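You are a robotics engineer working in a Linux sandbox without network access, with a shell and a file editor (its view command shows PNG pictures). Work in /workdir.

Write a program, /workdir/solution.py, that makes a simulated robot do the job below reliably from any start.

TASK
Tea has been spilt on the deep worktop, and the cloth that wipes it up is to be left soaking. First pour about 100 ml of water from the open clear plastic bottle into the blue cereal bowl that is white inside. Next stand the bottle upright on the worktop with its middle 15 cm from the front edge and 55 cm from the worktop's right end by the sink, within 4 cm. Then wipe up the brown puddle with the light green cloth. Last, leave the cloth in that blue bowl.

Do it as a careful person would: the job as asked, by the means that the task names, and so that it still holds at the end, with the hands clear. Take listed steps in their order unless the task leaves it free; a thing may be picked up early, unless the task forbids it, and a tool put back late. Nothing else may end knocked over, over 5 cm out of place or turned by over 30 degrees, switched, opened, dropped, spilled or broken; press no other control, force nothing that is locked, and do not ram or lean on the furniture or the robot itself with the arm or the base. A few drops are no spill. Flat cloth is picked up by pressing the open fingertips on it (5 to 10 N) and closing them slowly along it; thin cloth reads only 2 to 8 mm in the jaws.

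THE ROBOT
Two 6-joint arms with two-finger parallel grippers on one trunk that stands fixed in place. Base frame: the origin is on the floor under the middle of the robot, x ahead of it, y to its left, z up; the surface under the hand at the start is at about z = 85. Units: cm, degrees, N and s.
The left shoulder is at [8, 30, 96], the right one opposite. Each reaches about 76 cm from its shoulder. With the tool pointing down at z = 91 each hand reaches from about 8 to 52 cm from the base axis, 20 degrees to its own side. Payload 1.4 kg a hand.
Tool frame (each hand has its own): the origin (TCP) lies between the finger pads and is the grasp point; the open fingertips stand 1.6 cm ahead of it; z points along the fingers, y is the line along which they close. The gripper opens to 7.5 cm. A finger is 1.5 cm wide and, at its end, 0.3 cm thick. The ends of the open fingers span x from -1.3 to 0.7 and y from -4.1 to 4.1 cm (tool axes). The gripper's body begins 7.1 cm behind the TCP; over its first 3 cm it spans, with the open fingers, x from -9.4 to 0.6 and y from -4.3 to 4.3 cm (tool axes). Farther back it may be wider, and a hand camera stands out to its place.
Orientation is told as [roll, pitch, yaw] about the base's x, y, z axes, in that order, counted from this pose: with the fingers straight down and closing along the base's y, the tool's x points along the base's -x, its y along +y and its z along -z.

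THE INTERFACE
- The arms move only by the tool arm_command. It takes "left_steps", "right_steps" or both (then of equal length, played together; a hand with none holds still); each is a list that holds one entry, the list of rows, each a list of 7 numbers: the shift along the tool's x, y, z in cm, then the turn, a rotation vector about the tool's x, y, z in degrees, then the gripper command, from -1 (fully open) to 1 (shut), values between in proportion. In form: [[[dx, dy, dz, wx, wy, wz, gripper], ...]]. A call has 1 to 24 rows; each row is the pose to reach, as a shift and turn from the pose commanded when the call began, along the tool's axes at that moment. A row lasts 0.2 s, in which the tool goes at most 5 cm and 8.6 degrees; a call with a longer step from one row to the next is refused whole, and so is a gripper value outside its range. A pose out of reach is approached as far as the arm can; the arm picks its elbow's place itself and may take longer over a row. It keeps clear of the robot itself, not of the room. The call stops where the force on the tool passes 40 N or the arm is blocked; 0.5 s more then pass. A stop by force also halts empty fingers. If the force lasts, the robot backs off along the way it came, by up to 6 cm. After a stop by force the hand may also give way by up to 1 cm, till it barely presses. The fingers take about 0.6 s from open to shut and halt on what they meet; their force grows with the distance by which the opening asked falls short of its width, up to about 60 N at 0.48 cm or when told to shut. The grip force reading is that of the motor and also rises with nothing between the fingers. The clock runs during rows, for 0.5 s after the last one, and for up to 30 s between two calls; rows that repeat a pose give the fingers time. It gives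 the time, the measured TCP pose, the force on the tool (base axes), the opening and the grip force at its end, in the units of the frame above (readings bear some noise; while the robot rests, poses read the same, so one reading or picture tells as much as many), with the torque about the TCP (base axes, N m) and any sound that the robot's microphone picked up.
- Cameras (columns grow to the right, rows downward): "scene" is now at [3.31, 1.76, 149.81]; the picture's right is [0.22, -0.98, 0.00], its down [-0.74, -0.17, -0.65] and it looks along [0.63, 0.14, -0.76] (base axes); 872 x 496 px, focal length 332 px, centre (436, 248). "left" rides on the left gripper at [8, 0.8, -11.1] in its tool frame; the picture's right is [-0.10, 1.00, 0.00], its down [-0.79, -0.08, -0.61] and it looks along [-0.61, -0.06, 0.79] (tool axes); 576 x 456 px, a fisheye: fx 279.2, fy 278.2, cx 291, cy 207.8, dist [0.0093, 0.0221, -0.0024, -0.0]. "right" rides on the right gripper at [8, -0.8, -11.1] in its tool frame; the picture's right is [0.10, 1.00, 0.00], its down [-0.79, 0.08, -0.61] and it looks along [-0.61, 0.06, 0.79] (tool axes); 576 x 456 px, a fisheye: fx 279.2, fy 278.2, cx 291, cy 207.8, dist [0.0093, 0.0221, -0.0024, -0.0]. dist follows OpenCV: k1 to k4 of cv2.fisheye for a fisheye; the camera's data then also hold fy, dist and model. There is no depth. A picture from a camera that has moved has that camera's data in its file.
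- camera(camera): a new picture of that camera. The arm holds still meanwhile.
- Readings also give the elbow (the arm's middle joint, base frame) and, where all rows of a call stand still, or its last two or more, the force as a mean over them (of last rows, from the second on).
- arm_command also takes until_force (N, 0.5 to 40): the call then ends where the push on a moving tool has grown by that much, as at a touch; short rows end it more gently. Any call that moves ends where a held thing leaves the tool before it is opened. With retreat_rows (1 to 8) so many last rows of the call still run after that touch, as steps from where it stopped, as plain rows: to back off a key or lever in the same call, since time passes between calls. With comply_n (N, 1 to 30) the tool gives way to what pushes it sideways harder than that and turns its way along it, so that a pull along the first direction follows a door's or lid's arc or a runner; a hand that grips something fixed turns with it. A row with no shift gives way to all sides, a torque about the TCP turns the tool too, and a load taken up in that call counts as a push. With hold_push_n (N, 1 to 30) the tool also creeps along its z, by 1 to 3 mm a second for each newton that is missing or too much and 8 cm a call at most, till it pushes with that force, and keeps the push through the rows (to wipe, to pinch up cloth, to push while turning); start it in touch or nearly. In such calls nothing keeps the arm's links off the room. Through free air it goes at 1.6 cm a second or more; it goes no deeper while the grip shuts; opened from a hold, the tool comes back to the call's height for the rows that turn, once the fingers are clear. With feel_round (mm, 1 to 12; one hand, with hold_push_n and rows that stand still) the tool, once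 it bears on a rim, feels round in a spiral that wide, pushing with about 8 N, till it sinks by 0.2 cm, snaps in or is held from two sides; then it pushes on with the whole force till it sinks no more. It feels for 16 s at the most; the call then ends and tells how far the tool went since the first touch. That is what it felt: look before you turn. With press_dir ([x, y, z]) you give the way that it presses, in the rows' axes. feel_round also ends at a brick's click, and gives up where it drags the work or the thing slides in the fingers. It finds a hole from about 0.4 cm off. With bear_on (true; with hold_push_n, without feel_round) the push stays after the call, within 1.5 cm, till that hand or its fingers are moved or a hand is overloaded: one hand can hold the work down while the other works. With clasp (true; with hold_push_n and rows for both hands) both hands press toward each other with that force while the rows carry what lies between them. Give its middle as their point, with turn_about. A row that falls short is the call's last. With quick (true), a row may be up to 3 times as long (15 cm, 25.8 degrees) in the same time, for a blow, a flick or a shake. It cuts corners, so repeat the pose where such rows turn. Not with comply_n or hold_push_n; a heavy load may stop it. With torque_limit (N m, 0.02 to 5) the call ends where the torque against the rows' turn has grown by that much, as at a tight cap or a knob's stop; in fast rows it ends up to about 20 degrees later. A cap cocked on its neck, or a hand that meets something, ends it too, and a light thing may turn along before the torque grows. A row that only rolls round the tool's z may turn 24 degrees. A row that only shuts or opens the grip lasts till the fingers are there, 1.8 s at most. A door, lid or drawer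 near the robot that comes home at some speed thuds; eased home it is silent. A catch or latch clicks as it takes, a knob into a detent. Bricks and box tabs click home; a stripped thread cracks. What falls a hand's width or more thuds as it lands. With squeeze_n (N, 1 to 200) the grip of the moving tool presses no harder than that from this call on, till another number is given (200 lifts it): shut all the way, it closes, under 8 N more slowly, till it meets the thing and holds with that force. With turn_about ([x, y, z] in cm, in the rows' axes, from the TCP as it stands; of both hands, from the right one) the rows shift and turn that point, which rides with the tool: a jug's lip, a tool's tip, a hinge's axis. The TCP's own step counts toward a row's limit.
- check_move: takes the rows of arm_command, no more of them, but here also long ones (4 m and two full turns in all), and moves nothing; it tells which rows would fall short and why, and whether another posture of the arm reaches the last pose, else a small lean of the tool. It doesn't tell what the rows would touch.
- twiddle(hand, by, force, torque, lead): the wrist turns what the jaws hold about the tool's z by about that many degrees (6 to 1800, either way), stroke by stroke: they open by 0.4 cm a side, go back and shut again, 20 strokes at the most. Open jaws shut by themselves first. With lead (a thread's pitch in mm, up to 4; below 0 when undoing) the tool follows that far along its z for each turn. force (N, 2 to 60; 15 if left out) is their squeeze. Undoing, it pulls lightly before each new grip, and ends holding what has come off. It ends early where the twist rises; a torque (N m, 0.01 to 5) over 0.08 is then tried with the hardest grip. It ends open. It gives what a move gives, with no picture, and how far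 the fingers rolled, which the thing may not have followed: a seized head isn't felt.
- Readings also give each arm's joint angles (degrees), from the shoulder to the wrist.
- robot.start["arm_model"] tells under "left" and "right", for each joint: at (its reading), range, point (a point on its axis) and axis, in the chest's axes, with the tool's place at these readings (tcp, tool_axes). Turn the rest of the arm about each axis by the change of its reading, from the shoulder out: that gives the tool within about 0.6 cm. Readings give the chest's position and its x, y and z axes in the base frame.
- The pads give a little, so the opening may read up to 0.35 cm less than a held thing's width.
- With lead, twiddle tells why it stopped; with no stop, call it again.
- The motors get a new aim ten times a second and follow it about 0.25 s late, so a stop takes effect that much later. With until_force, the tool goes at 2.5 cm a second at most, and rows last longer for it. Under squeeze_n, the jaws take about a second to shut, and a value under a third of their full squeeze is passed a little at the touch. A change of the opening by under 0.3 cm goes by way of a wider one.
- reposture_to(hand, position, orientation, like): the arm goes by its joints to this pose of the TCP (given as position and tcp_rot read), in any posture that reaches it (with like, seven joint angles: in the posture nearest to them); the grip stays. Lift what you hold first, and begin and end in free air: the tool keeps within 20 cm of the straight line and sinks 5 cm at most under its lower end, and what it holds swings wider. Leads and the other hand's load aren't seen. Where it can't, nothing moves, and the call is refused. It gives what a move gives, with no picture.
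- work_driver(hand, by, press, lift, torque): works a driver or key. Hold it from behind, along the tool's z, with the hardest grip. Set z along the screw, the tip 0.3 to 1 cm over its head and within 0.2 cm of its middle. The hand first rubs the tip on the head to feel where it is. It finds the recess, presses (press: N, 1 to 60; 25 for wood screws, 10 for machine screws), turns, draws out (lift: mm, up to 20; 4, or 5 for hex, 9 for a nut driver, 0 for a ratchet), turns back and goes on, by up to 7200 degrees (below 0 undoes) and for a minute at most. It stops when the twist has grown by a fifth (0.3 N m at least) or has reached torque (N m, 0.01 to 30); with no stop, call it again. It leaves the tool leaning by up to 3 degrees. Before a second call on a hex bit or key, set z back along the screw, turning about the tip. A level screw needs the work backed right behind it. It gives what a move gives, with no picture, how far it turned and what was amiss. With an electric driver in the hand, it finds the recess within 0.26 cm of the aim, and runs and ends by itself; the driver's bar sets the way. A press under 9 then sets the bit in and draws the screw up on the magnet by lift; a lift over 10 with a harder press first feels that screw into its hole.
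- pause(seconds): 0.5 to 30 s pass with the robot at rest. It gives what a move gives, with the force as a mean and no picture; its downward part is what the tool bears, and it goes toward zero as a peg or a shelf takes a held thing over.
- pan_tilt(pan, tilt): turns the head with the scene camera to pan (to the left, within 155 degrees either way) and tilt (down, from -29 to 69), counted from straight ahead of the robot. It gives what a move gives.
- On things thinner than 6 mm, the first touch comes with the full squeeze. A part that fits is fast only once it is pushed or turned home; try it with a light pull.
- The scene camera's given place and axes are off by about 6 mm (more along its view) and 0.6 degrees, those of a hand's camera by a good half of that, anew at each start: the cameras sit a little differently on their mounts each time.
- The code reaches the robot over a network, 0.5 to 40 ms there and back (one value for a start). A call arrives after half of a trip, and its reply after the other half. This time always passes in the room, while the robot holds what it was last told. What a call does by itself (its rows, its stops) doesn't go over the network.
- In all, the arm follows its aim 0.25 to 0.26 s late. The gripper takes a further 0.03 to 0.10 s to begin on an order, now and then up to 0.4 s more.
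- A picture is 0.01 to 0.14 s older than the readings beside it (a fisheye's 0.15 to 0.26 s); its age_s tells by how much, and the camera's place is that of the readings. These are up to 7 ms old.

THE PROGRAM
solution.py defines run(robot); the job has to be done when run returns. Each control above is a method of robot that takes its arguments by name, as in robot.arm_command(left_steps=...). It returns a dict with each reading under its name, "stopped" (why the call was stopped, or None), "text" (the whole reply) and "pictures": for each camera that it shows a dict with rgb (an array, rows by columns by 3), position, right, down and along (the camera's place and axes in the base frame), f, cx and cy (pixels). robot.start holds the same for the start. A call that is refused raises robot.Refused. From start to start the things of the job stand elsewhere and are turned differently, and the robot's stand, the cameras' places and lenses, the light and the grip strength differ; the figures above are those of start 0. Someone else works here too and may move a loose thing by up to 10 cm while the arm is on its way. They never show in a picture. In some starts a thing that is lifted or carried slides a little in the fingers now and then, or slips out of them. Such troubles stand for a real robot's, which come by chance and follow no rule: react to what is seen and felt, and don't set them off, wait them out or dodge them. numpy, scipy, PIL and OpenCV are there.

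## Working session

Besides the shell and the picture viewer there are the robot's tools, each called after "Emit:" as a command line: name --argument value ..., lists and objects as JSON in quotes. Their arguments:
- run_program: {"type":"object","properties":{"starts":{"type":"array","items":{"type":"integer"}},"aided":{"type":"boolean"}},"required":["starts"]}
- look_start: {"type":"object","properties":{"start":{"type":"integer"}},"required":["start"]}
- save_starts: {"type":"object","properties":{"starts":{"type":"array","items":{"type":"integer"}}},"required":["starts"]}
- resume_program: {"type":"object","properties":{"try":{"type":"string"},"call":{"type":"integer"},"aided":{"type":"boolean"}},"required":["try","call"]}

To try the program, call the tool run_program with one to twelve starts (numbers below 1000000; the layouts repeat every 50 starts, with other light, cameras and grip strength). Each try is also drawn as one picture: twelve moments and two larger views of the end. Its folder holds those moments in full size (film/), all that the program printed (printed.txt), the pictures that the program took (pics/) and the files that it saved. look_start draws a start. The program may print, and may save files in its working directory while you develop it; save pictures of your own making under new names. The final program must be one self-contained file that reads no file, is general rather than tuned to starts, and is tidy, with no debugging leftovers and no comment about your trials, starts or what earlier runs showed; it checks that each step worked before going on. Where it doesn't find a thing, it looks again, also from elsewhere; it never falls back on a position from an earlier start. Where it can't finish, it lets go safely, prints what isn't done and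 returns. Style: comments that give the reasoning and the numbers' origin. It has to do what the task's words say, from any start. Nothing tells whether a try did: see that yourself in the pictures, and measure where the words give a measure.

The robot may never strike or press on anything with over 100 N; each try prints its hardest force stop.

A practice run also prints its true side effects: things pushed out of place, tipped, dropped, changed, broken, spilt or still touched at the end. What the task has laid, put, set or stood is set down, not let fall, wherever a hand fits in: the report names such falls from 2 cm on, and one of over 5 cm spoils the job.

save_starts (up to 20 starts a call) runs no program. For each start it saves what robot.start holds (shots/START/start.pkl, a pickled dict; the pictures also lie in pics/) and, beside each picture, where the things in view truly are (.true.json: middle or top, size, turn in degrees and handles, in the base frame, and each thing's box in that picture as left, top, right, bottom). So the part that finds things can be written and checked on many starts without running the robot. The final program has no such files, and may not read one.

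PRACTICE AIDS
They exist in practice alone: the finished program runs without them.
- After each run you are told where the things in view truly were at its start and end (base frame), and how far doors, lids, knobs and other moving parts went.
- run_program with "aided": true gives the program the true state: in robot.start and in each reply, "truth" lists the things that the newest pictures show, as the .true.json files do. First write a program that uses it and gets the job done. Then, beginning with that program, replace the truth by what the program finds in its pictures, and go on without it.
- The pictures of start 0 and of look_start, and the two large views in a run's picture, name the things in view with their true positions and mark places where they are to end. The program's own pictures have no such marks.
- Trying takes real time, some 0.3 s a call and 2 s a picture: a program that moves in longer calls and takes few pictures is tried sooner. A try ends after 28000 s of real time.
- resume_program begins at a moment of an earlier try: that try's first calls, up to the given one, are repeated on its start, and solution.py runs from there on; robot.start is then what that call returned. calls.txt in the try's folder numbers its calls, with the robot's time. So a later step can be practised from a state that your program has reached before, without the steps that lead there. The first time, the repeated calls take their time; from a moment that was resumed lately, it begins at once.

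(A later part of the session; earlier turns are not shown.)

View /workdir/pics/bottles.png

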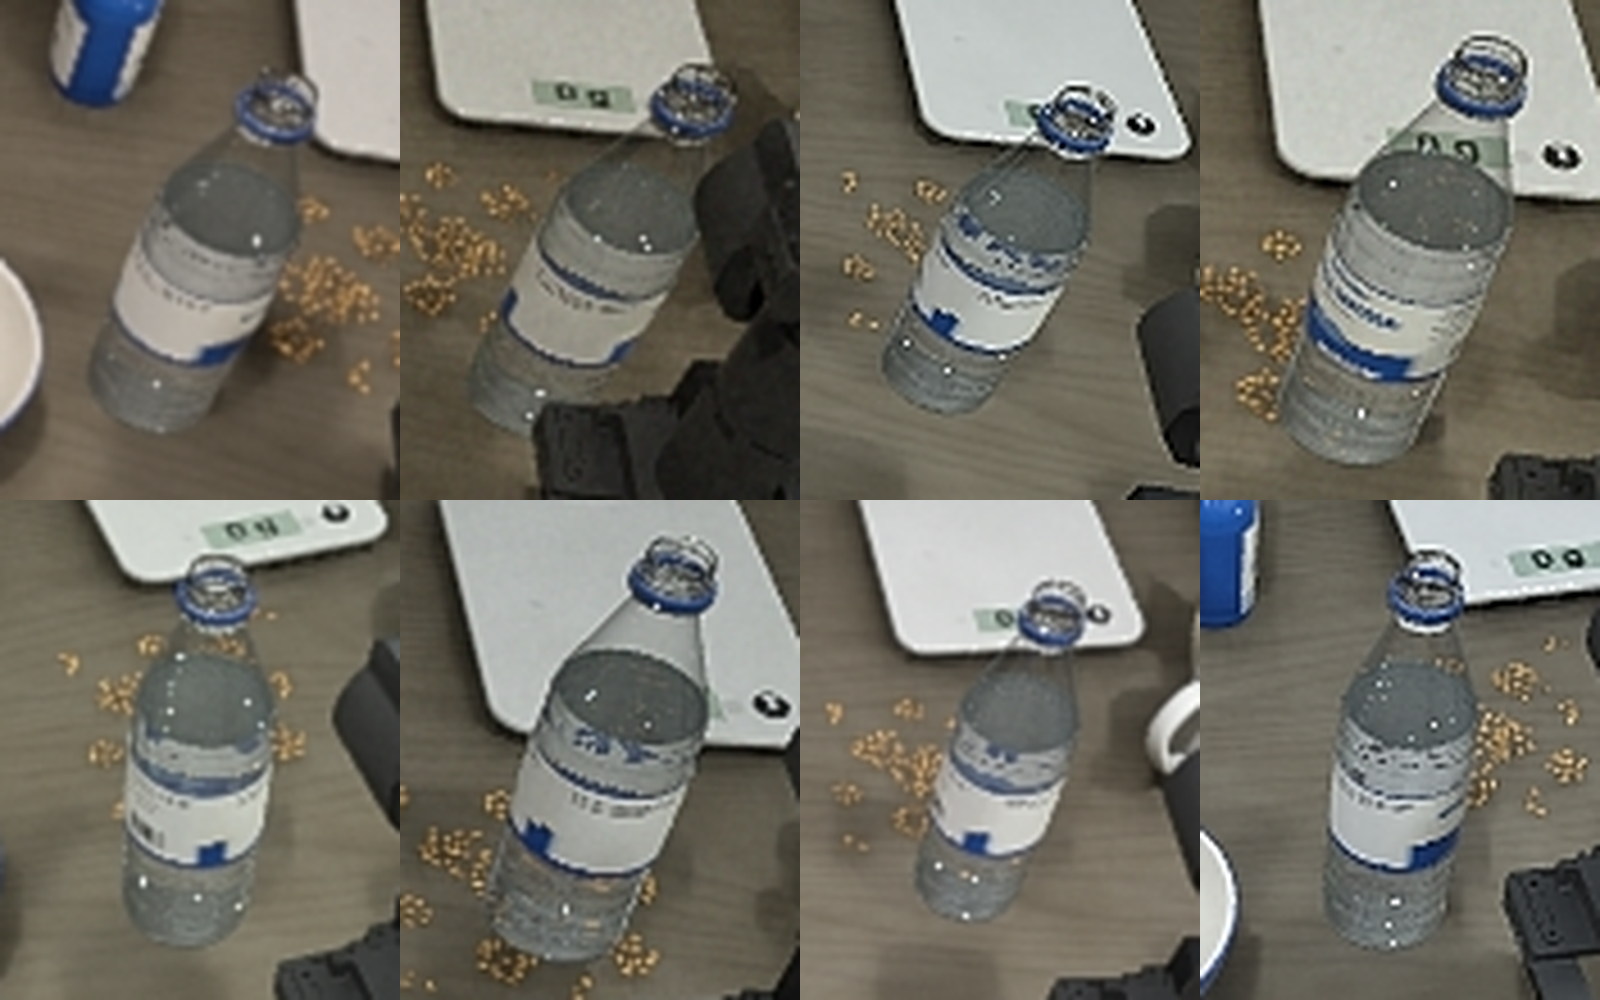

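```bash
cd /workdir; cat > dev/kin.py <<'E'
import numpy as np, pickle
from scipy.spatial.transform import Rotation as Rot
DOWN=np.diag([-1.,1.,-1.])
def rotm(axis,deg): 
    a=np.asarray(axis,float); return Rot.from_rotvec(a/np.linalg.norm(a)*np.radians(deg)).as_matrix()
class Kin:
    def __init__(s,start,side):
        m=start['arm_model'][side]; idx=[0,1,3,4,5,6]
        s.at=np.array(m['at'])[idx]; s.rng=np.array(m['range'])[idx]
        c=np.array(start['chest position'])
        s.pt=np.array(m['point'])[idx]+c; s.ax=np.array(m['axis'])[idx]; s.ax/=np.linalg.norm(s.ax,axis=1)[:,None]
        s.tcp=np.array(m['tcp'])+c; s.R0=Rot.from_matrix(np.array(m['tool_axes']).T).as_matrix()
    def fk(s,q):
        R=np.eye(3);t=np.zeros(3);P=[];A=[]
        for i in range(6):
            P.append(R@s.pt[i]+t);A.append(R@s.ax[i])
            Ri=rotm(s.ax[i],q[i]-s.at[i]); t=t+R@(s.pt[i]-Ri@s.pt[i]); R=R@Ri
        return R@s.tcp+t,R@s.R0,np.array(P),np.array(A)
    def ik(s,p,R,q=None):
        q=s.at.copy() if q is None else q.copy()
        for _ in range(60):
            pp,RR,P,A=s.fk(q)
            e=np.r_[p-pp,20*Rot.from_matrix(R@RR.T).as_rotvec()]
            if np.linalg.norm(e)<0.02: break
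            J=np.vstack([np.cross(A,pp-P).T,20*A.T])
            dq=np.degrees(J.T@np.linalg.solve(J@J.T+0.5*np.eye(6),e))
            dq*=min(1,20/abs(dq).max())
            q=np.clip(q+dq,s.rng[:,0],s.rng[:,1])
        return q,np.linalg.norm(e)
def tool(yaw,lean,roll=0):
    return rotm([0,0,1],yaw)@rotm([0,1,0],-lean)@DOWN@rotm([0,0,1],roll)
if __name__=='__main__':
    np.set_printoptions(precision=1,suppress=True)
    st=pickle.load(open('shots/0/start.pkl','rb'))
    K=Kin(st,'right');L=Kin(st,'left')
    for b in [(52,-25),(76.8,-26),(65.9,-4.3),(45,-25),(45,-30),(55,-20),(38,-27)]:
        for lean in (60,70,80,90):
            yaw=np.degrees(np.arctan2(b[1]+30,b[0]-6))
            print(b,lean,*K.ik(np.r_[b,95.],tool(yaw,lean)))
    for b in [(62.8,19.9),(67.8,14.9),(72.8,9.9),(68.8,11),(56,10),(46,15)]:
        for lean in (0,10,20,30,35,40,45,50,55,60):
            yaw=np.degrees(np.arctan2(b[1]-30,b[0]-6))
            q,e=L.ik(np.r_[b,86.5],tool(yaw,lean))
            if e<0.1: print('cloth',b,lean,q);break
E
python3 dev/kin.py
```

```text
(52, -25) 60 [  6.2   6.8 123.8 -10.6  90.    0. ] 0.00067348028865433
(52, -25) 70 [  6.2   6.2 133.8 -30.   90.    0. ] 0.0005365057132762401
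(52, -25) 80 [  6.2   9.3 141.8 -51.1  90.    0. ] 0.0006592743616074156
(52, -25) 90 [  6.2  16.9 147.  -73.9  90.    0. ] 0.00102917293858925
(76.8, -26) 60 [ 3.3 66.6 28.5 24.2 90.   0. ] 0.7685870694142388
(76.8, -26) 70 [ 3.3 59.2 49.4  1.3 90.   0. ] 0.010646338055056239
(76.8, -26) 80 [  3.3  55.9  64.7 -20.6  90.    0. ] 0.003138757273880382
(76.8, -26) 90 [  3.3  57.1  72.5 -39.5  90.    0. ] 0.002287710381531364
(65.9, -4.3) 60 [23.2 47.6 62.9  9.4 90.   0. ] 0.01756005876016031
(65.9, -4.3) 70 [ 23.2  43.3  78.6 -11.9  90.    0. ] 0.009621442134916763
(65.9, -4.3) 80 [ 23.2  42.9  88.8 -31.7  90.    0. ] 0.00922834619760399
(65.9, -4.3) 90 [ 23.2  45.7  94.7 -50.4  90.    0. ] 0.010977313457230246
(45, -25) 60 [  7.4  -8.4 138.8 -10.4  90.    0. ] 0.0007056743897202737
(45, -25) 70 [  7.4  -9.3 148.7 -29.4  90.    0. ] 0.0004750211549843965
(45, -25) 80 [  7.4  -5.3 157.2 -51.9  90.1   0. ] 0.0009917928787880007
(45, -25) 90 [  7.4   5.8 163.1 -78.9  90.1   0. ] 0.004029450608003101
(45, -30) 60 [  0.   -9.2 139.4 -10.2  90.    0. ] 0.0006716971702097554
(45, -30) 70 [  0.  -10.1 149.4 -29.3  90.    0. ] 0.0004518545692548215
(45, -30) 80 [  0.1  -6.  157.9 -51.8  90.1   0. ] 0.0009695928335093025
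(45, -30) 90 [  0.1   5.2 163.8 -79.   90.1   0. ] 0.004347917316964651
(55, -20) 60 [ 11.6  14.4 114.6  -9.   90.    0. ] 0.0004057339676437722
(55, -20) 70 [ 11.6  13.5 124.9 -28.4  90.    0. ] 0.0003328125348335995
(55, -20) 80 [ 11.6  16.1 132.8 -48.9  90.    0. ] 0.00040240745071644244
(55, -20) 90 [ 11.6  22.3 137.9 -70.2  90.    0. ] 0.0010030693692013098
(38, -27) 60 [  5.4 -27.5 151.2  -3.7  90.1   0. ] 0.00015742270839439335
(38, -27) 70 [  5.4 -30.7 161.2 -20.6  90.1   0. ] 0.013583216003535448
(38, -27) 80 [  5.4 -28.1 170.6 -42.5  90.1   0. ] 4.038793014976973e-05
(38, -27) 90 [  5.4 -12.4 175.  -76.1  90.1   0. ] 3.030430391535771
cloth (62.8, 19.9) 30 [10.1 57.4 47.9 44.6 90.  -0. ]
cloth (67.8, 14.9) 40 [13.7 67.2 33.2 39.6 90.  -0. ]
cloth (72.8, 9.9) 55 [16.7 73.8 28.7 22.5 90.  -0. ]
cloth (68.8, 11) 45 [16.8 68.1 34.  32.9 90.  -0. ]
cloth (56, 10) 20 [21.8 58.5 43.4 58.  90.  -0. ]
cloth (46, 15) 0 [20.5 49.2 60.7 70.1 90.  -0. ]
```

Emit:
look_start --start 3

```text
time_s: 0.0
left_position: [39.9, 30.3, 88.59]
left_tcp_rot: [0.3, -0.5, 0.0]
left_contact_force: [0.0, -0.2, -0.5]
left_ft_torque: [0.03, -0.02, 0.0]
left_gripper_width: 7.49
left_grip_force: 0.1
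left_joint angles: [-0.3, 26.6, 0.0, 93.1, 59.7, 90.3, -0.3]
left_elbow: [19.82, 30.11, 119.61]
right_position: [39.77, -30.13, 88.47]
right_tcp_rot: [0.1, -0.1, 0.0]
right_contact_force: [0.8, 1.2, 0.3]
right_ft_torque: [0.0, -0.01, -0.01]
right_gripper_width: 7.49
right_grip_force: 0.2
right_joint angles: [-0.2, 26.8, 0.0, 93.3, 59.8, 89.9, -0.3]
right_elbow: [19.89, -30.12, 119.61]
chest position: [-0.01, -0.0, 95.98]
chest axes: [[1.0, 0.0, 0.0], [0.0, 1.0, 0.0], [0.0, 0.0, 1.0]]
head pan, tilt: [-1.1, 45.6]
pictures: runs/003_start3/pics/000_scene.png, runs/003_start3/pics/000_right.png, runs/003_start3/pics/000_left.png
```

View /workdir/runs/003_start3/pics/000_scene.png

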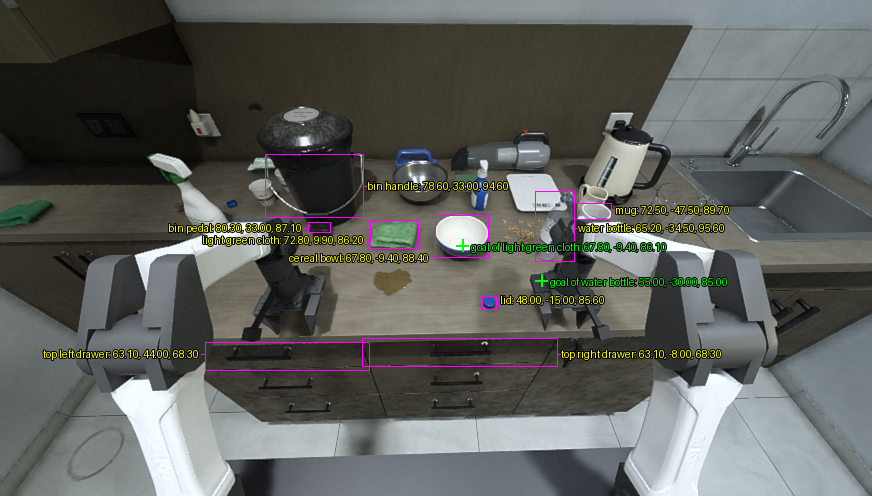

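```bash
cd /workdir; cat > dev/base0.py <<'E'
import numpy as np, cv2, pickle, time
from scipy.spatial.transform import Rotation as Rot
np.set_printoptions(precision=2,suppress=True,linewidth=200)
DOWN=np.diag([-1.,1.,-1.])
def rotm(axis,deg): 
    a=np.asarray(axis,float); return Rot.from_rotvec(a/np.linalg.norm(a)*np.radians(deg)).as_matrix()
def tool(yaw,lean,roll=0):
    return rotm([0,0,1],yaw)@rotm([0,1,0],-lean)@DOWN@rotm([0,0,1],roll)
def rotvec(R): return Rot.from_matrix(R).as_rotvec(degrees=True)
LOG=[]
def keep(tag,r):
    LOG.append((tag,r)); pickle.dump((tag,r),open(f'k{len(LOG):03d}_{tag}.pkl','wb')); return r
class Arm:
    def __init__(s,robot,side):
        s.robot=robot;s.side=side;s.read(robot.start);s.cp=s.p.copy();s.cR=s.R.copy();s.g=-1 if s.w>7.3 else 1
    def read(s,r):
        s.r=r;s.p=np.array(r[s.side+'_position']);s.R=Rot.from_euler('xyz',r[s.side+'_tcp_rot'],degrees=True).as_matrix()@DOWN
        s.F=np.array(r[s.side+'_contact_force']);s.w=r[s.side+'_gripper_width']
    def send(s,poses,**kw):
        for i in range(0,len(poses),24):
            ch=poses[i:i+24]
            rows=[[*map(float,s.cR.T@(p-s.cp)),*map(float,rotvec(s.cR.T@R)),float(g)] for p,R,g in ch]
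            r=s.robot.arm_command(**{s.side+'_steps':[rows]},**kw)
            s.read(r); s.cp,s.cR,s.g=ch[-1]
            print(f"t={r['time_s']:.1f}",s.side,'p',s.p,'err',s.p-s.cp,rotvec(s.R@s.cR.T),'F',s.F,r[s.side+'_ft_torque'],'w',s.w,r[s.side+'_grip_force'],r['stopped'],list(r.get('pictures',{})))
            if r['stopped']:
                print(r['text'])
                s.cp,s.cR=s.p.copy(),s.R.copy(); break
        return r
    def move(s,p=None,R=None,g=None,v=3,w=7,n=1,**kw):
        p=s.cp if p is None else np.array(p,float);R=s.cR if R is None else R;g=s.g if g is None else g
        rv=rotvec(s.cR.T@R)
        n=int(max(n,np.ceil(np.linalg.norm(p-s.cp)/v),np.ceil(np.linalg.norm(rv)/w)))
        return s.send([(s.cp+(p-s.cp)*k/n,s.cR@Rot.from_rotvec(rv*k/n,degrees=True).as_matrix(),s.g+(g-s.g)*k/n) for k in range(1,n+1)],**kw)
def truth(r,name):
    t=r.get('truth')
    if isinstance(t,dict): t=t.get('things',t)
    for x in t or []:
        if x['name']==name: return x
E
cat dev/base0.py - > solution.py <<'E'
def run(robot):
    print([a for a in dir(robot) if not a.startswith('_')])
    print(robot.start['truth'] if 'truth' in robot.start else None)
    A=Arm(robot,'right');L=Arm(robot,'left')
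    r=robot.pan_tilt(pan=-10,tilt=48); print(r['text'], list(r))
    b=np.array(truth(robot.start,'water bottle')['centre'])
    r=A.move([38,-32,100]); print(r['text'],list(r))
    print(robot.check_move(right_steps=[[[0,0,0,0,0,0,-1],[-50,0,0,0,0,0,-1]]]))
    yaw=np.degrees(np.arctan2(b[1]+30,b[0]-6))
    R=tool(yaw,70); d=np.array([np.cos(np.radians(yaw)),np.sin(np.radians(yaw)),0])
    g=np.r_[b[:2],95.]
    A.move(g-d*14+[0,0,3],R)
    for dist in (14,10,7):
        A.move(g-d*dist,R)
        keep('scene',robot.camera(camera='scene'));r=keep('right',robot.camera(camera='right'))
    print(r['text'],list(r))
E
```

```text
(no output)
```

Emit:
run_program --starts '[0]' --aided true

```text
start 0: the program ran to its end; ended at 8 s after 13 calls; force stops 0; side effects: none; picture: runs/004_start0/film.png
truly, at the start (base frame, cm): water bottle middle [54.9, -15.7, 95.6], turned -13.0 degrees; cereal bowl middle [50.6, -1.6, 88.4], turned -103.0 degrees; deep worktop top [70.0, -1.0, 85.0], turned -90.0 degrees; light green cloth middle [62.8, 14.9, 86.2], its own corners [[66.5, 22.6, 85.4], [70.4, 16.4, 85.3], [66.4, 19.2, 86.7], [68.8, 21.0, 85.3]], 31% lying open; lid middle [38.0, -10.0, 85.6], turned -90.0 degrees; mug middle [62.5, -42.5, 89.7], turned 110.0 degrees; bin handle middle [68.6, 38.0, 94.6], turned to -0.0 degrees (shut 0.0, open 147.0); top left drawer middle [53.1, 49.0, 68.3], slid to 0.0 (shut 0.0, open 42.0); bin pedal middle [70.3, 38.0, 87.1], turned to -0.0 degrees (shut 0.0, open 7.0); teaspoon middle [63.5, -53.5, 85.7], turned -5.0 degrees; top right drawer middle [53.1, -3.0, 68.3], slid to 0.0 (shut 0.0, open 42.0); milk jug middle [73.5, -47.5, 90.0], turned 10.0 degrees; kitchen scale tare button middle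 [75.9, -39.0, 86.9], slid to -0.0 (shut 0.0, open 0.2); bin liner middle [75.9, 37.8, 102.0]; pedal bin middle [78.5, 38.0, 98.6], turned -90.0 degrees; soap dispenser middle [79.0, -12.5, 91.8], turned 0.0 degrees
truly, at the end (base frame, cm): water bottle middle [54.9, -15.7, 95.6], turned -13.0 degrees; cereal bowl middle [50.6, -1.6, 88.4], turned -103.0 degrees; deep worktop top [70.0, -1.0, 85.0], turned -90.0 degrees; light green cloth middle [62.8, 14.9, 86.2], its own corners [[66.5, 22.6, 85.4], [70.4, 16.4, 85.3], [66.4, 19.2, 86.7], [68.8, 21.0, 85.3]], 31% lying open; lid middle [38.0, -10.0, 85.6], turned -90.0 degrees; mug middle [62.5, -42.5, 89.7], turned 110.0 degrees; top right drawer middle [53.1, -3.0, 68.3], slid to 0.0 (shut 0.0, open 42.0); bin handle middle [68.6, 38.0, 94.6], turned to -0.0 degrees (shut 0.0, open 147.0); top left drawer middle [53.1, 49.0, 68.3], slid to 0.0 (shut 0.0, open 42.0); soap dispenser pump middle [78.0, -12.5, 100.8], slid to -0.0 (shut 0.0, open 1.3); soap dispenser middle [79.0, -12.5, 91.8], turned 0.0 degrees; bin pedal middle [70.3, 38.0, 87.1], turned to -0.0 degrees (shut 0.0, open 7.0); kitchen scale tare button middle [75.9, -39.0, 86.9], slid to -0.0 (shut 0.0, open 0.2); milk jug middle [73.5, -47.5, 90.0], turned 10.0 degrees; bin liner middle [75.9, 37.8, 102.0]; pedal bin middle [78.5, 38.0, 98.6], turned -90.0 degrees
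truly, parts that move: bin handle turns from 0 (shut) to 147 (open) degrees: -0 at the start, -0 to -0 on the way, -0 at the end; top left drawer slides from 0 (shut) to 420 (open) mm: 0 at the start, 0 to 0 on the way, 0 at the end; bin pedal turns from 0 (shut) to 7 (open) degrees: -0 at the start, -0 to -0 on the way, -0 at the end; top right drawer slides from 0 (shut) to 420 (open) mm: 0 at the start, 0 to 0 on the way, 0 at the end; kitchen scale tare button slides from 0 (shut) to 2 (open) mm: -0 at the start, -0 to -0 on the way, -0 at the end; soap dispenser pump slides from 0 (shut) to 13 (open) mm: -0 at the start, -0 to -0 on the way, -0 at the end
, 89.7], 'size': [11.6, 7.8, 9.5], 'yaw': 110.0, 'tilt': 0, 'foot_top_z': [85.0, 94.5], 'handles': [[60.7, -37.5, 90.5]]}, {'name': 'bin handle', 'centre': [68.6, 38.0, 94.6], 'handles': [[66.4, 38.0, 91.6]], 'moves': 'turns', 'axis': [0.0, 1.0, 0.0], 'pivot': [76.5, 38.0, 105.5], 'now': -0.0, 'shut_open': [0.0, 147.0]}, {'name': 'top left drawer', 'centre': [53.1, 49.0, 68.3], 'handles': [[30.1, 49.0, 74.0]], 'moves': 'slides', 'axis': [-1.0, 0.0, 0.0], 'now': 0.0, 'shut_open': [0.0, 42.0]}, {'name': 'bin pedal', 'centre': [70.3, 38.0, 87.1], 'handles': [[64.5, 38.0, 88.3]], 'moves': 'turns', 'axis': [0.0, -1.0, 0.0], 'pivot': [76.5, 38.0, 86.5], 'now': -0.0, 'shut_open': [0.0, 7.0]}, {'name': 'teaspoon', 'centre': [63.5, -53.5, 85.7], 'size': [14.0, 2.9, 1.4], 'yaw': -5.0, 'tilt': 0, 'foot_top_z': [85.0, 86.4], 'handles': [[61.6, -53.3, 85.7]]}, {'name': 'bin liner', 'centre': [75.9, 37.8, 102.0], 'corners': [[83.6, 28.9, 109.9], [85.1, 46.1, 108.1], [68.2, 46.4, 111.3], [68.3, 29.6, 111.2]], 'top_z': 112.6}, {'name': 'milk jug', 'centre': [73.5, -47.5, 90.0], 'size': [11.5, 7.5, 10.0], 'yaw': 10.0, 'tilt': 0, 'foot_top_z':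 [85.0, 95.0], 'handles': [[78.8, -46.6, 91.4]]}, {'name': 'pedal bin', 'centre': [78.5, 38.0, 98.6], 'size': [23.5, 26.4, 27.3], 'yaw': -90.0, 'tilt': 0, 'foot_top_z': [85.0, 112.3]}, {'name': 'kitchen scale tare button', 'centre': [75.9, -39.0, 86.9], 'handles': [[75.9, -39.0, 87.1]], 'moves': 'slides', 'axis': [0.0, 0.0, -1.0], 'now': -0.0, 'shut_open': [0.0, 0.2]}, {'name': 'top right drawer', 'centre': [53.1, -3.0, 68.3], 'handles': [[30.1, -3.0, 74.0]], 'moves': 'slides', 'axis': [-1.0, 0.0, 0.0], 'now': 0.0, 'shut_open': [0.0, 42.0]}, {'name': 'soap dispenser pump', 'centre': [78.0, -12.5, 100.8], 'handles': [[79.0, -12.5, 101.5]], 'moves': 'slides', 'axis': [0.0, 0.0, -1.0], 'now': -0.0, 'shut_open': [0.0, 1.3]}], 'pictures': {}}
t=5.3 right p [ 41.49 -19.65  98.02] err [ 0.03 -0.02  0.02] [ 0.07  0.64 -0.04] F [ 2.1 -0.8  3.1] [0.02, 0.13, 0.02] w 7.49 0.1 None []
t=6.0 right p [ 41.31 -19.61  95.28] err [-0.15  0.02  0.28] [0.2  0.06 0.06] F [-0.3  0.4  2.8] [-0.01, 0.14, -0.02] w 7.49 0.0 None []
t=7.0 right p [ 44.94 -18.64  94.74] err [-0.36 -0.13 -0.26] [ 0.03  0.63 -0.04] F [-5.  -1.9  1.1] [0.02, 0.16, -0.01] w 7.49 0.1 None []
t=7.7 right p [ 47.98 -17.73  94.97] err [-0.2  -0.07 -0.03] [ 0.06  0.43 -0.13] F [-5.9 -1.4  0. ] [0.08, 0.04, -0.02] w 7.49 0.1 None []
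taken ['stopped', 'text', 'taken', 'truth', 'pictures']
```

```bash
cd /workdir; ls -R runs/004_start0; cut -c1-700 runs/004_start0/printed.txt; cat runs/004_start0/calls.txt | cut -c1-200; cat > dev/mont.py <<'E'
import sys
from PIL import Image, ImageDraw
def mont(files,out,cols=3,scale=1.0,crop=None):
    ims=[Image.open(f).convert('RGB') if isinstance(f,str) else Image.fromarray(f) for f in files]
    if crop: ims=[i.crop(crop) for i in ims]
    ims=[i.resize((int(i.width*scale),int(i.height*scale)),Image.LANCZOS) for i in ims]
    w=max(i.width for i in ims);h=max(i.height for i in ims)
    M=Image.new('RGB',(w*min(cols,len(ims)),h*((len(ims)+cols-1)//cols)))
    for k,i in enumerate(ims):
        if isinstance(files[k],str): ImageDraw.Draw(i).text((4,2),files[k].replace('runs/','').replace('pics/','')[-40:],fill=(255,255,0))
        M.paste(i,((k%cols)*w,(k//cols)*h))
    M.save(out)
if __name__=='__main__':
    a=sys.argv[1:]; crop=None
    if a[0].startswith('crop='): crop=tuple(map(int,a.pop(0)[5:].split(',')))
    mont(a[2:],'pics/v.png',int(a[0]),float(a[1]),crop)
E
python3 dev/mont.py 2 1 runs/004_start0/pics/00[1-9]*.png
```

```text
runs/004_start0:
calls.txt
film
film.png
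k001_scene.pkl
k002_right.pkl
k003_scene.pkl
k004_right.pkl
k005_scene.pkl
k006_right.pkl
pics
printed.txt
solution.py

runs/004_start0/film:
00_0s.png
01_0s.png
02_5s.png
03_5s.png
04_6s.png
05_6s.png
06_7s.png
07_7s.png
08_8s.png
09_8s.png
10_8s.png
11_8s.png

runs/004_start0/pics:
000_left.json
000_left.png
000_right.json
000_right.png
000_scene.json
000_scene.png
007_scene.json
007_scene.png
008_right.json
008_right.png
010_scene.json
010_scene.png
011_right.json
011_right.png
013_scene.json
013_scene.png
014_right.json
014_right.png
['Refused', 'start']
[{'name': 'water bottle', 'centre': [54.9, -15.7, 95.6], 'size': [6.4, 6.4, 21.3], 'yaw': -13.0, 'tilt': 0, 'foot_top_z': [85.0, 106.3]}, {'name': 'cereal bowl', 'centre': [50.6, -1.6, 88.4], 'size': [15.0, 14.8, 6.8], 'yaw': -103.0, 'tilt': 0, 'foot_top_z': [85.0, 91.8]}, {'name': 'deep worktop', 'top': [70.0, -1.0, 85.0], 'size': [156.0, 78.0], 'yaw': -90.0}, {'name': 'light green cloth', 'centre': [62.8, 14.9, 86.2], 'corners': [[68.8, 21.0, 85.3], [58.6, 22.3, 86.2], [57.3, 10.0, 87.3], [66.8, 8.4, 86.3]], 'top_z': 88.2, 'own_corners': [[66.5, 22.6, 85.4], [70.4, 16.4, 85.3], [66.4, 19.2, 86.7], [68.8, 21.0, 85.3]], 'lies_open': 0.31}, {'name': 'lid', 'centre': [38.0, -10.0, 85.6], 'size
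time_s: 1.3
left_position: [39.68, 29.93, 88.56]
left_tcp_rot: [0.4, 0.0, -0.6]
left_contact_force: [-0.8, 0.1, -0.2]
left_ft_torque: [0.0, -0.01, 0.01]
left_gripper_width: 7.49
left_grip_force: 0.1
left_joint angles: [0.3, 26.7, 0.0, 93.2, 60.2, 90.4, -0.2]
left_elbow: [19.9, 29.89, 119.6]
right_position: [39.83, -30.1, 88.48]
right_tcp_rot: [0.2, -0.3, 0.0]
right_contact_force: [-1.3, 0.2, -0.5]
right_ft_torque: [-0.02, 0.01, 0.01]
right_gripper_width: 7.49
right_grip_force: 0.1
right_joint angles: [-0.2, 26.8, 0.0, 93.2, 59.7, 89.8, -0.2]
right_elbow: [19.9, -30.08, 119.61]
chest position: [0.01, -0.02, 96.0]
chest axes: [[1.0, 0.0, 0.0], [0.0, 1.0, 0.0], [0.0, 0.0, 1.0]]
head pan, tilt: [-10.1, 47.9] ['stopped', 'text', 'time_s', 'left_position', 'left_tcp_rot', 'left_contact_force', 'left_ft_torque', 'left_gripper_width', 'left_grip_force', 'left_joint angles', 'left_elbow', 'right_position', 'right_tcp_rot', 'right_contact_force', 'right_ft_torque', 'right_gripper_width', 'right_grip_force', 'right_joint angles', 'right_elbow', 'chest position', 'chest axes', 'head pan, tilt', 'truth', 'pictures']
t=2.6 right p [ 38.12 -31.88  99.43] err [ 0.12  0.12 -0.57] [-0.   0.9 -0. ] F [-0.8  0.7 -3.1] [-0.01, -0.06, -0.05] w 7.49 0.0 None []
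time_s: 2.6
left_position: [39.67, 29.93, 88.56]
left_tcp_rot: [0.4, 0.0, -0.6]
left_contact_force: [0.5, 0.5, 0.0]
left_ft_torque: [-0.01, -0.01, 0.01]
left_gripper_width: 7.49
left_grip_force: 0.1
left_joint angles: [0.3, 26.7, 0.0, 93.2, 60.2, 90.4, -0.2]
left_elbow: [19.9, 29.89, 119.6]
right_position: [38.12, -31.88, 99.43]
right_tcp_rot: [0.2, 0.6, 0.0]
right_contact_force: [-0.8, 0.7, -3.1]
right_ft_torque: [-0.01, -0.06, -0.05]
right_gripper_width: 7.49
right_grip_force: 0.0
right_joint angles: [-3.0, 21.7, 0.0, 75.5, 83.4, 89.8, -3.0]
right_elbow: [17.69, -30.6, 120.5]
right joints allow a turn about the tool's z of: [120.0, -120.0]
chest position: [0.01, -0.02, 96.0]
chest axes: [[1.0, 0.0, 0.0], [0.0, 1.0, 0.0], [0.0, 0.0, 1.0]]
head pan, tilt: [-10.1, 47.9] ['stopped', 'text', 'time_s', 'left_position', 'left_tcp_rot', 'left_contact_force', 'left_ft_torque', 'left_gripper_width', 'left_grip_force', 'left_joint angles', 'left_elbow', 'right_position', 'right_tcp_rot', 'right_contact_force', 'right_ft_torque', 'right_gripper_width', 'right_grip_force', 'right_joint angles', 'right_elbow', "right joints allow a turn about the tool's z of", 'chest position', 'chest axes', 'head pan, tilt', 'truth', 'pictures']
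{'stopped': None, 'text': 'right hand would fall short: row 2 (row 2: joint 4 at its end (1 is at the shoulder); short by 46.1 cm and 0.0 degrees; no clear posture reaches the last pose from here)', 'right hand would fall short': 'row 2 (row 2: joint 4 at its end (1 is at the shoulder); short by 46.1 cm and 0.0 degrees; no clear posture reaches the last pose from here)', 'truth': [{'name': 'water bottle', 'centre': [54.9, -15.7, 95.6], 'size': [6.4, 6.4, 21.3], 'yaw': -13.0, 'tilt': 0, 'foot_top_z': [85.0, 106.3]}, {'name': 'cereal bowl', 'centre': [50.6, -1.6, 88.4], 'size': [15.0, 14.8, 6.8], 'yaw': -103.0, 'tilt': 0, 'foot_top_z': [85.0, 91.8]}, {'name': 'deep worktop', 'top': [70.0, -1.0
t=5.3 right p [ 41.49 -19.65  98.02] err [ 0.03 -0.02  0.02] [ 0.07  0.64 -0.04] F [ 2.1 -0.8  3.1] [0.02, 0.13, 0.02] w 7.49 0.1 None []
t=6.0 right p [ 41.31 -19.61  95.28] err [-0.15  0.02  0.28] [0.2  0.06 0.06] F [-0.3  0.4  2.8] [-0.01, 0.14, -0.02] w 7.49 0.0 None []
t=7.0 right p [ 44.94 -18.64  94.74] err [-0.36 -0.13 -0.26] [ 0.03  0.63 -0.04] F [-5.  -1.9  1.1] [0.02, 0.16, -0.01] w 7.49 0.1 None []
t=7.7 right p [ 47.98 -17.73  94.97] err [-0.2  -0.07 -0.03] [ 0.06  0.43 -0.13] F [-5.9 -1.4  0. ] [0.08, 0.04, -0.02] w 7.49 0.1 None []
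taken ['stopped', 'text', 'taken', 'truth', 'pictures']
1 1.3 s pan_tilt
2 2.6 s arm_command
3 2.6 s check_move
4 5.3 s arm_command
5 6.0 s arm_command
6 6.0 s camera
7 6.1 s camera
8 7.0 s arm_command
9 7.0 s camera
10 7.0 s camera
11 7.7 s arm_command
12 7.7 s camera
13 7.8 s camera
```

View /workdir/pics/v.png

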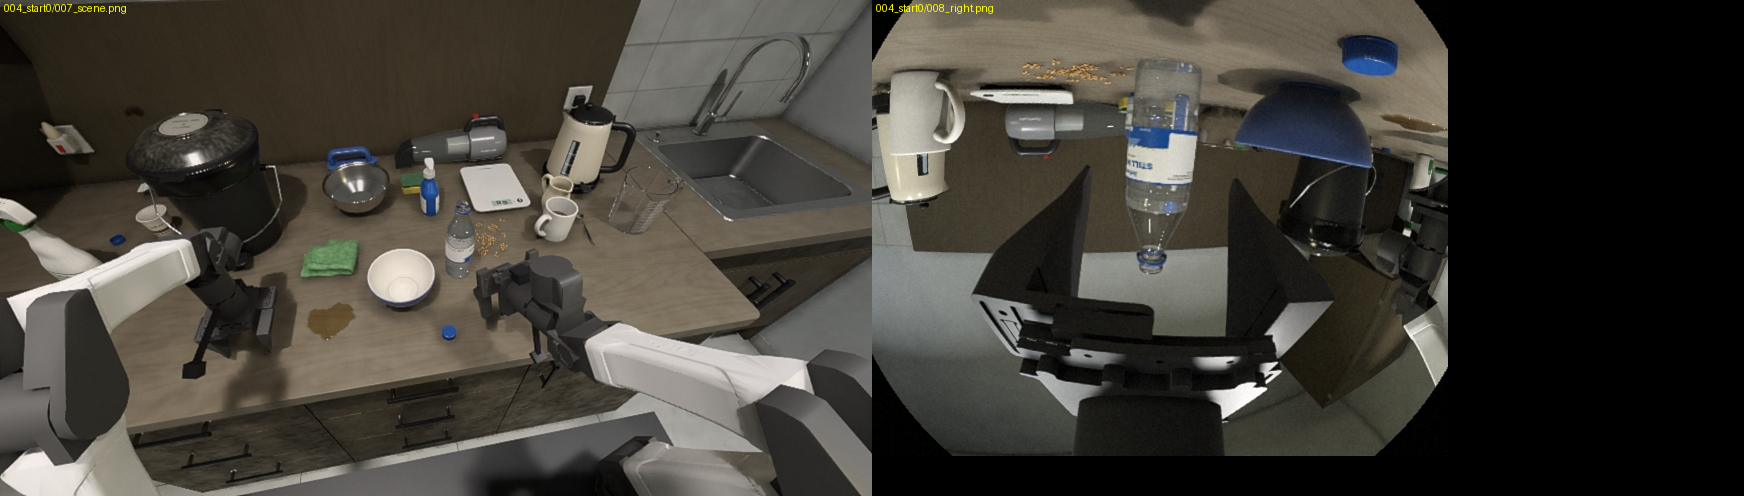

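```bash
cd /workdir; python3 - <<'E'
from PIL import Image
M=Image.new('RGB',(1728,684*1))
for k,f in enumerate(['011','014']):
    M.paste(Image.open(f'runs/004_start0/pics/{f}_right.png').rotate(180).resize((864,684),Image.LANCZOS),(864*k,0))
M.save('pics/v.png')
E
```

```text
(no output)
```

View /workdir/pics/v.png

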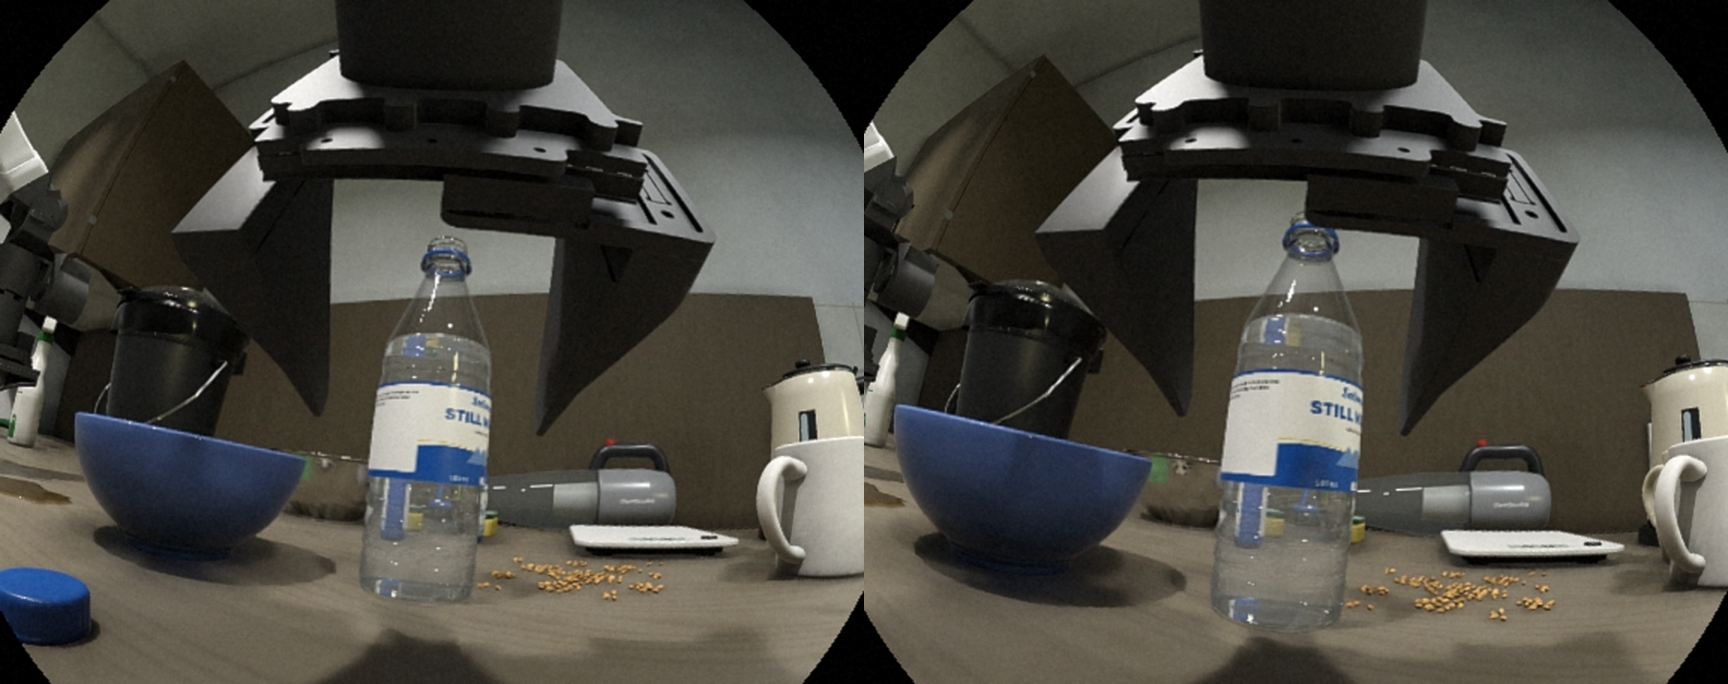

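```bash
cd /workdir; cat > dev/cam.py <<'E'
import numpy as np, cv2, pickle, json
from PIL import Image
def load(png):
    d=json.load(open(png[:-4]+'.json')); d={k:(np.array(v) if isinstance(v,list) else v) for k,v in d.items()}
    d['rgb']=np.array(Image.open(png).convert('RGB')); return d
def proj(c,P):
    P=np.asarray(P,float)-c['position']; x=P@c['right'];y=P@c['down'];z=P@c['along']
    if 'dist' in c:
        r=np.hypot(x,y)+1e-9;th=np.arctan2(r,z);k=c['dist'];td=th*(1+k[0]*th**2+k[1]*th**4+k[2]*th**6+k[3]*th**8)
        return np.stack([c['cx']+c['f']*td*x/r,c['cy']+c['fy']*td*y/r],-1)
    return np.stack([c['cx']+c['f']*x/z,c['cy']+c['f']*y/z],-1)
def samp(c,P):
    uv=proj(c,P).astype(np.float32); return cv2.remap(c['rgb'],uv[...,0],uv[...,1],cv2.INTER_CUBIC)
def grid(im,x0,y0,s,step=1):
    im=im.copy();h,w=im.shape[:2];o=im.copy()
    for k in range(0,int(w/s)+1,step): cv2.line(o,(int(k*s),0),(int(k*s),h),(255,255,0),1);cv2.putText(im,str(x0(k)),(int(k*s)+1,12),0,0.4,(255,0,0))
    for k in range(0,int(h/s)+1,step): cv2.line(o,(0,int(k*s)),(w,int(k*s)),(255,255,0),1);cv2.putText(im,str(y0(k)),(1,int(k*s)-1),0,0.4,(255,0,0))
    return cv2.addWeighted(im,.8,o,.2,0)
E
python3 - <<'E'
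import sys;sys.path.insert(0,'dev')
from cam import *
out=[]
for f,b,W in (('011',(54.9,-15.7),6),('014',(54.9,-15.7),6),('008',(50.6,-1.6),9)):
    c=load(f'runs/004_start0/pics/{f}_right.png'); b=np.r_[b,85.]
    d=b-c['position'];print(d);d[2]=0;d/=np.linalg.norm(d);r=np.cross(d,[0,0,1])
    s=40;U,Z=np.meshgrid(np.arange(-W,W,1/s),np.arange(23,-2,-1/s))
    out.append(grid(samp(c,b+U[...,None]*r+Z[...,None]*[0,0,1]),lambda k:k-W,lambda k:23-k,s))
Image.fromarray(np.hstack(out)).save('pics/v.png')
E
```

```text
[22.39  7.36 -6.19]
[19.32  6.44 -6.35]
[21.69 22.42 -6.62]
```

View /workdir/pics/v.png

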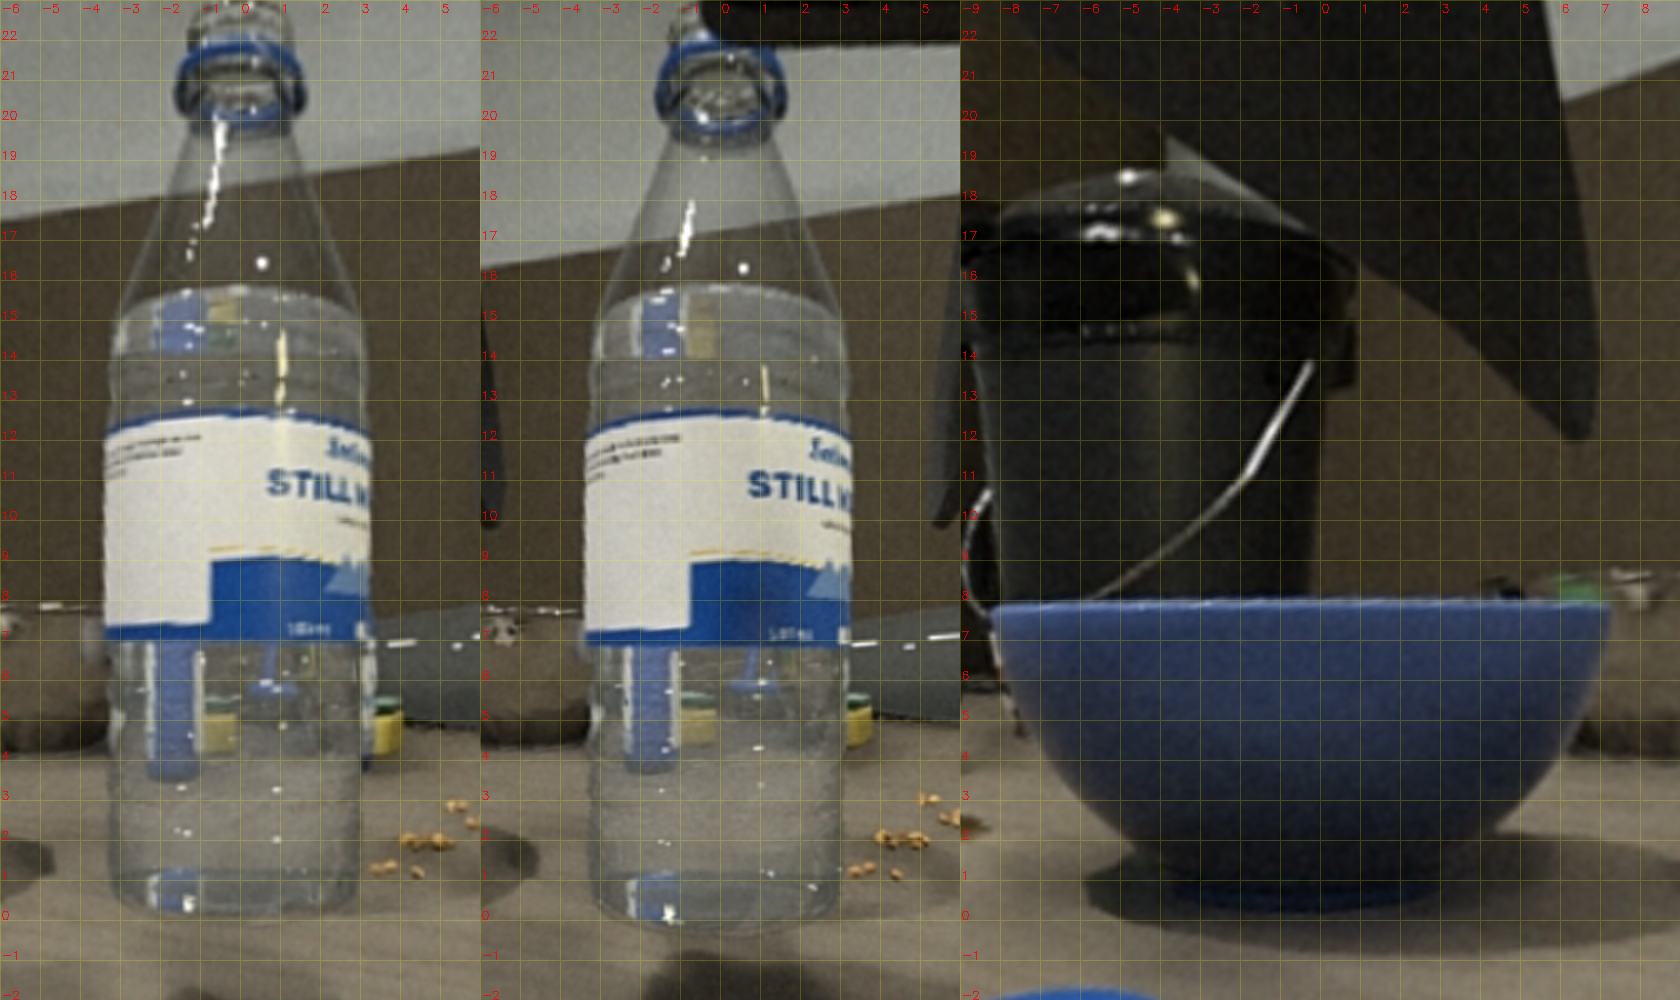

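```bash
cd /workdir; cat > dev/vol.py <<'E'
import numpy as np
zs=np.arange(0.05,21.3,0.1)
r=np.interp(zs,[0,0.6,12.6,13.9,16,18.7,21.3],[2.6,3.12,3.12,2.9,2.15,1.1,1.1])
def vol(t):
    t=np.radians(t)
    # x toward the low side; height = z cos t - x sin t <= lip height
    x0=(zs*np.cos(t)-(21.3*np.cos(t)-1.1*np.sin(t)))/np.sin(t)
    u=np.clip(x0/r,-1,1)
    return (r**2*(np.arccos(u)-u*np.sqrt(1-u*u))).sum()*0.1
print('full',(np.pi*r*r).sum()*.1,'13.9',(np.pi*r*r)[zs<13.9].sum()*.1)
print({t:round(vol(t)) for t in range(56,90,2)})
E
python3 dev/vol.py
cat dev/base0.py - > solution.py <<'E'
def run(robot):
    A=Arm(robot,'right');L=Arm(robot,'left')
    r=robot.pan_tilt(pan=-10,tilt=48)
    b=np.array(truth(robot.start,'water bottle')['centre'])
    bowl=np.array(truth(robot.start,'cereal bowl')['centre'])
    r=A.move([38,-32,100])
    yaw=np.degrees(np.arctan2(b[1]+30,b[0]-6))
    R=tool(yaw,70); d=np.array([np.cos(np.radians(yaw)),np.sin(np.radians(yaw)),0])
    g=np.r_[b[:2],95.5]
    A.move(g-d*12+[0,0,3],R)
    A.move(g-d*8,R)
    A.move(g+d*0.6,R,v=1)
    def pics(cams=('scene','right')):
        for c in cams: r=keep(c,robot.camera(camera=c))
        print(truth(r,'water bottle'),truth(r,'cereal bowl'))
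    pics()
    A.send([(A.cp,A.cR,1)]*8,squeeze_n=30)
    pics()
    A.move(A.cp+[0,0,6],v=1)
    pics()
    L.move([40,28,100]); L.move(bowl+[-9,10,14],tool(-30,10))
    yb=np.degrees(np.arctan2(bowl[1]+30,bowl[0]-6)); db=np.array([np.cos(np.radians(yb)),np.sin(np.radians(yb)),0]); left=np.cross([0,0,1],db)
    def pose(t):
        T=rotm(db,-t); lipz=np.interp(t,[0,40,60,70,80],[111,106,101.5,99.5,98])
        lip=np.r_[bowl[:2],lipz]-left*np.interp(t,[0,50],[12,2.5])
        return lip-T@(np.array([0,0,11.8])+left*1.1),T@tool(yb,70)
    A.move(*pose(0),v=1.5,w=3)
    A.send([(*pose(t),1) for t in np.arange(3,61,3)])
    pics(('scene','right','left'))
    for t in (64,66,68,70,72,74,76,78,80):
        A.move(*pose(t),n=3)
        pics(('scene',))
        robot.pause(seconds=2)
        print(t);pics(('scene','right','left'))
    A.send([(*pose(t),1) for t in np.arange(76,-1,-4)])
    pics(('scene','right','left'))
    A.move([45,-25,100],tool(7,70),v=1.5,w=3)
    pics()
    A.move([45,-25,95.5],v=0.5)
    pics()
    A.move(g=-1,n=5)
    A.move(A.cp-[8,1,0],v=1)
    pics()
E
```

```text
full 494.8871841483352 13.9 419.45617320551787
{56: 488, 58: 488, 60: 486, 62: 484, 64: 481, 66: 476, 68: 469, 70: 461, 72: 450, 74: 435, 76: 416, 78: 390, 80: 355, 82: 313, 84: 267, 86: 221, 88: 174}
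```

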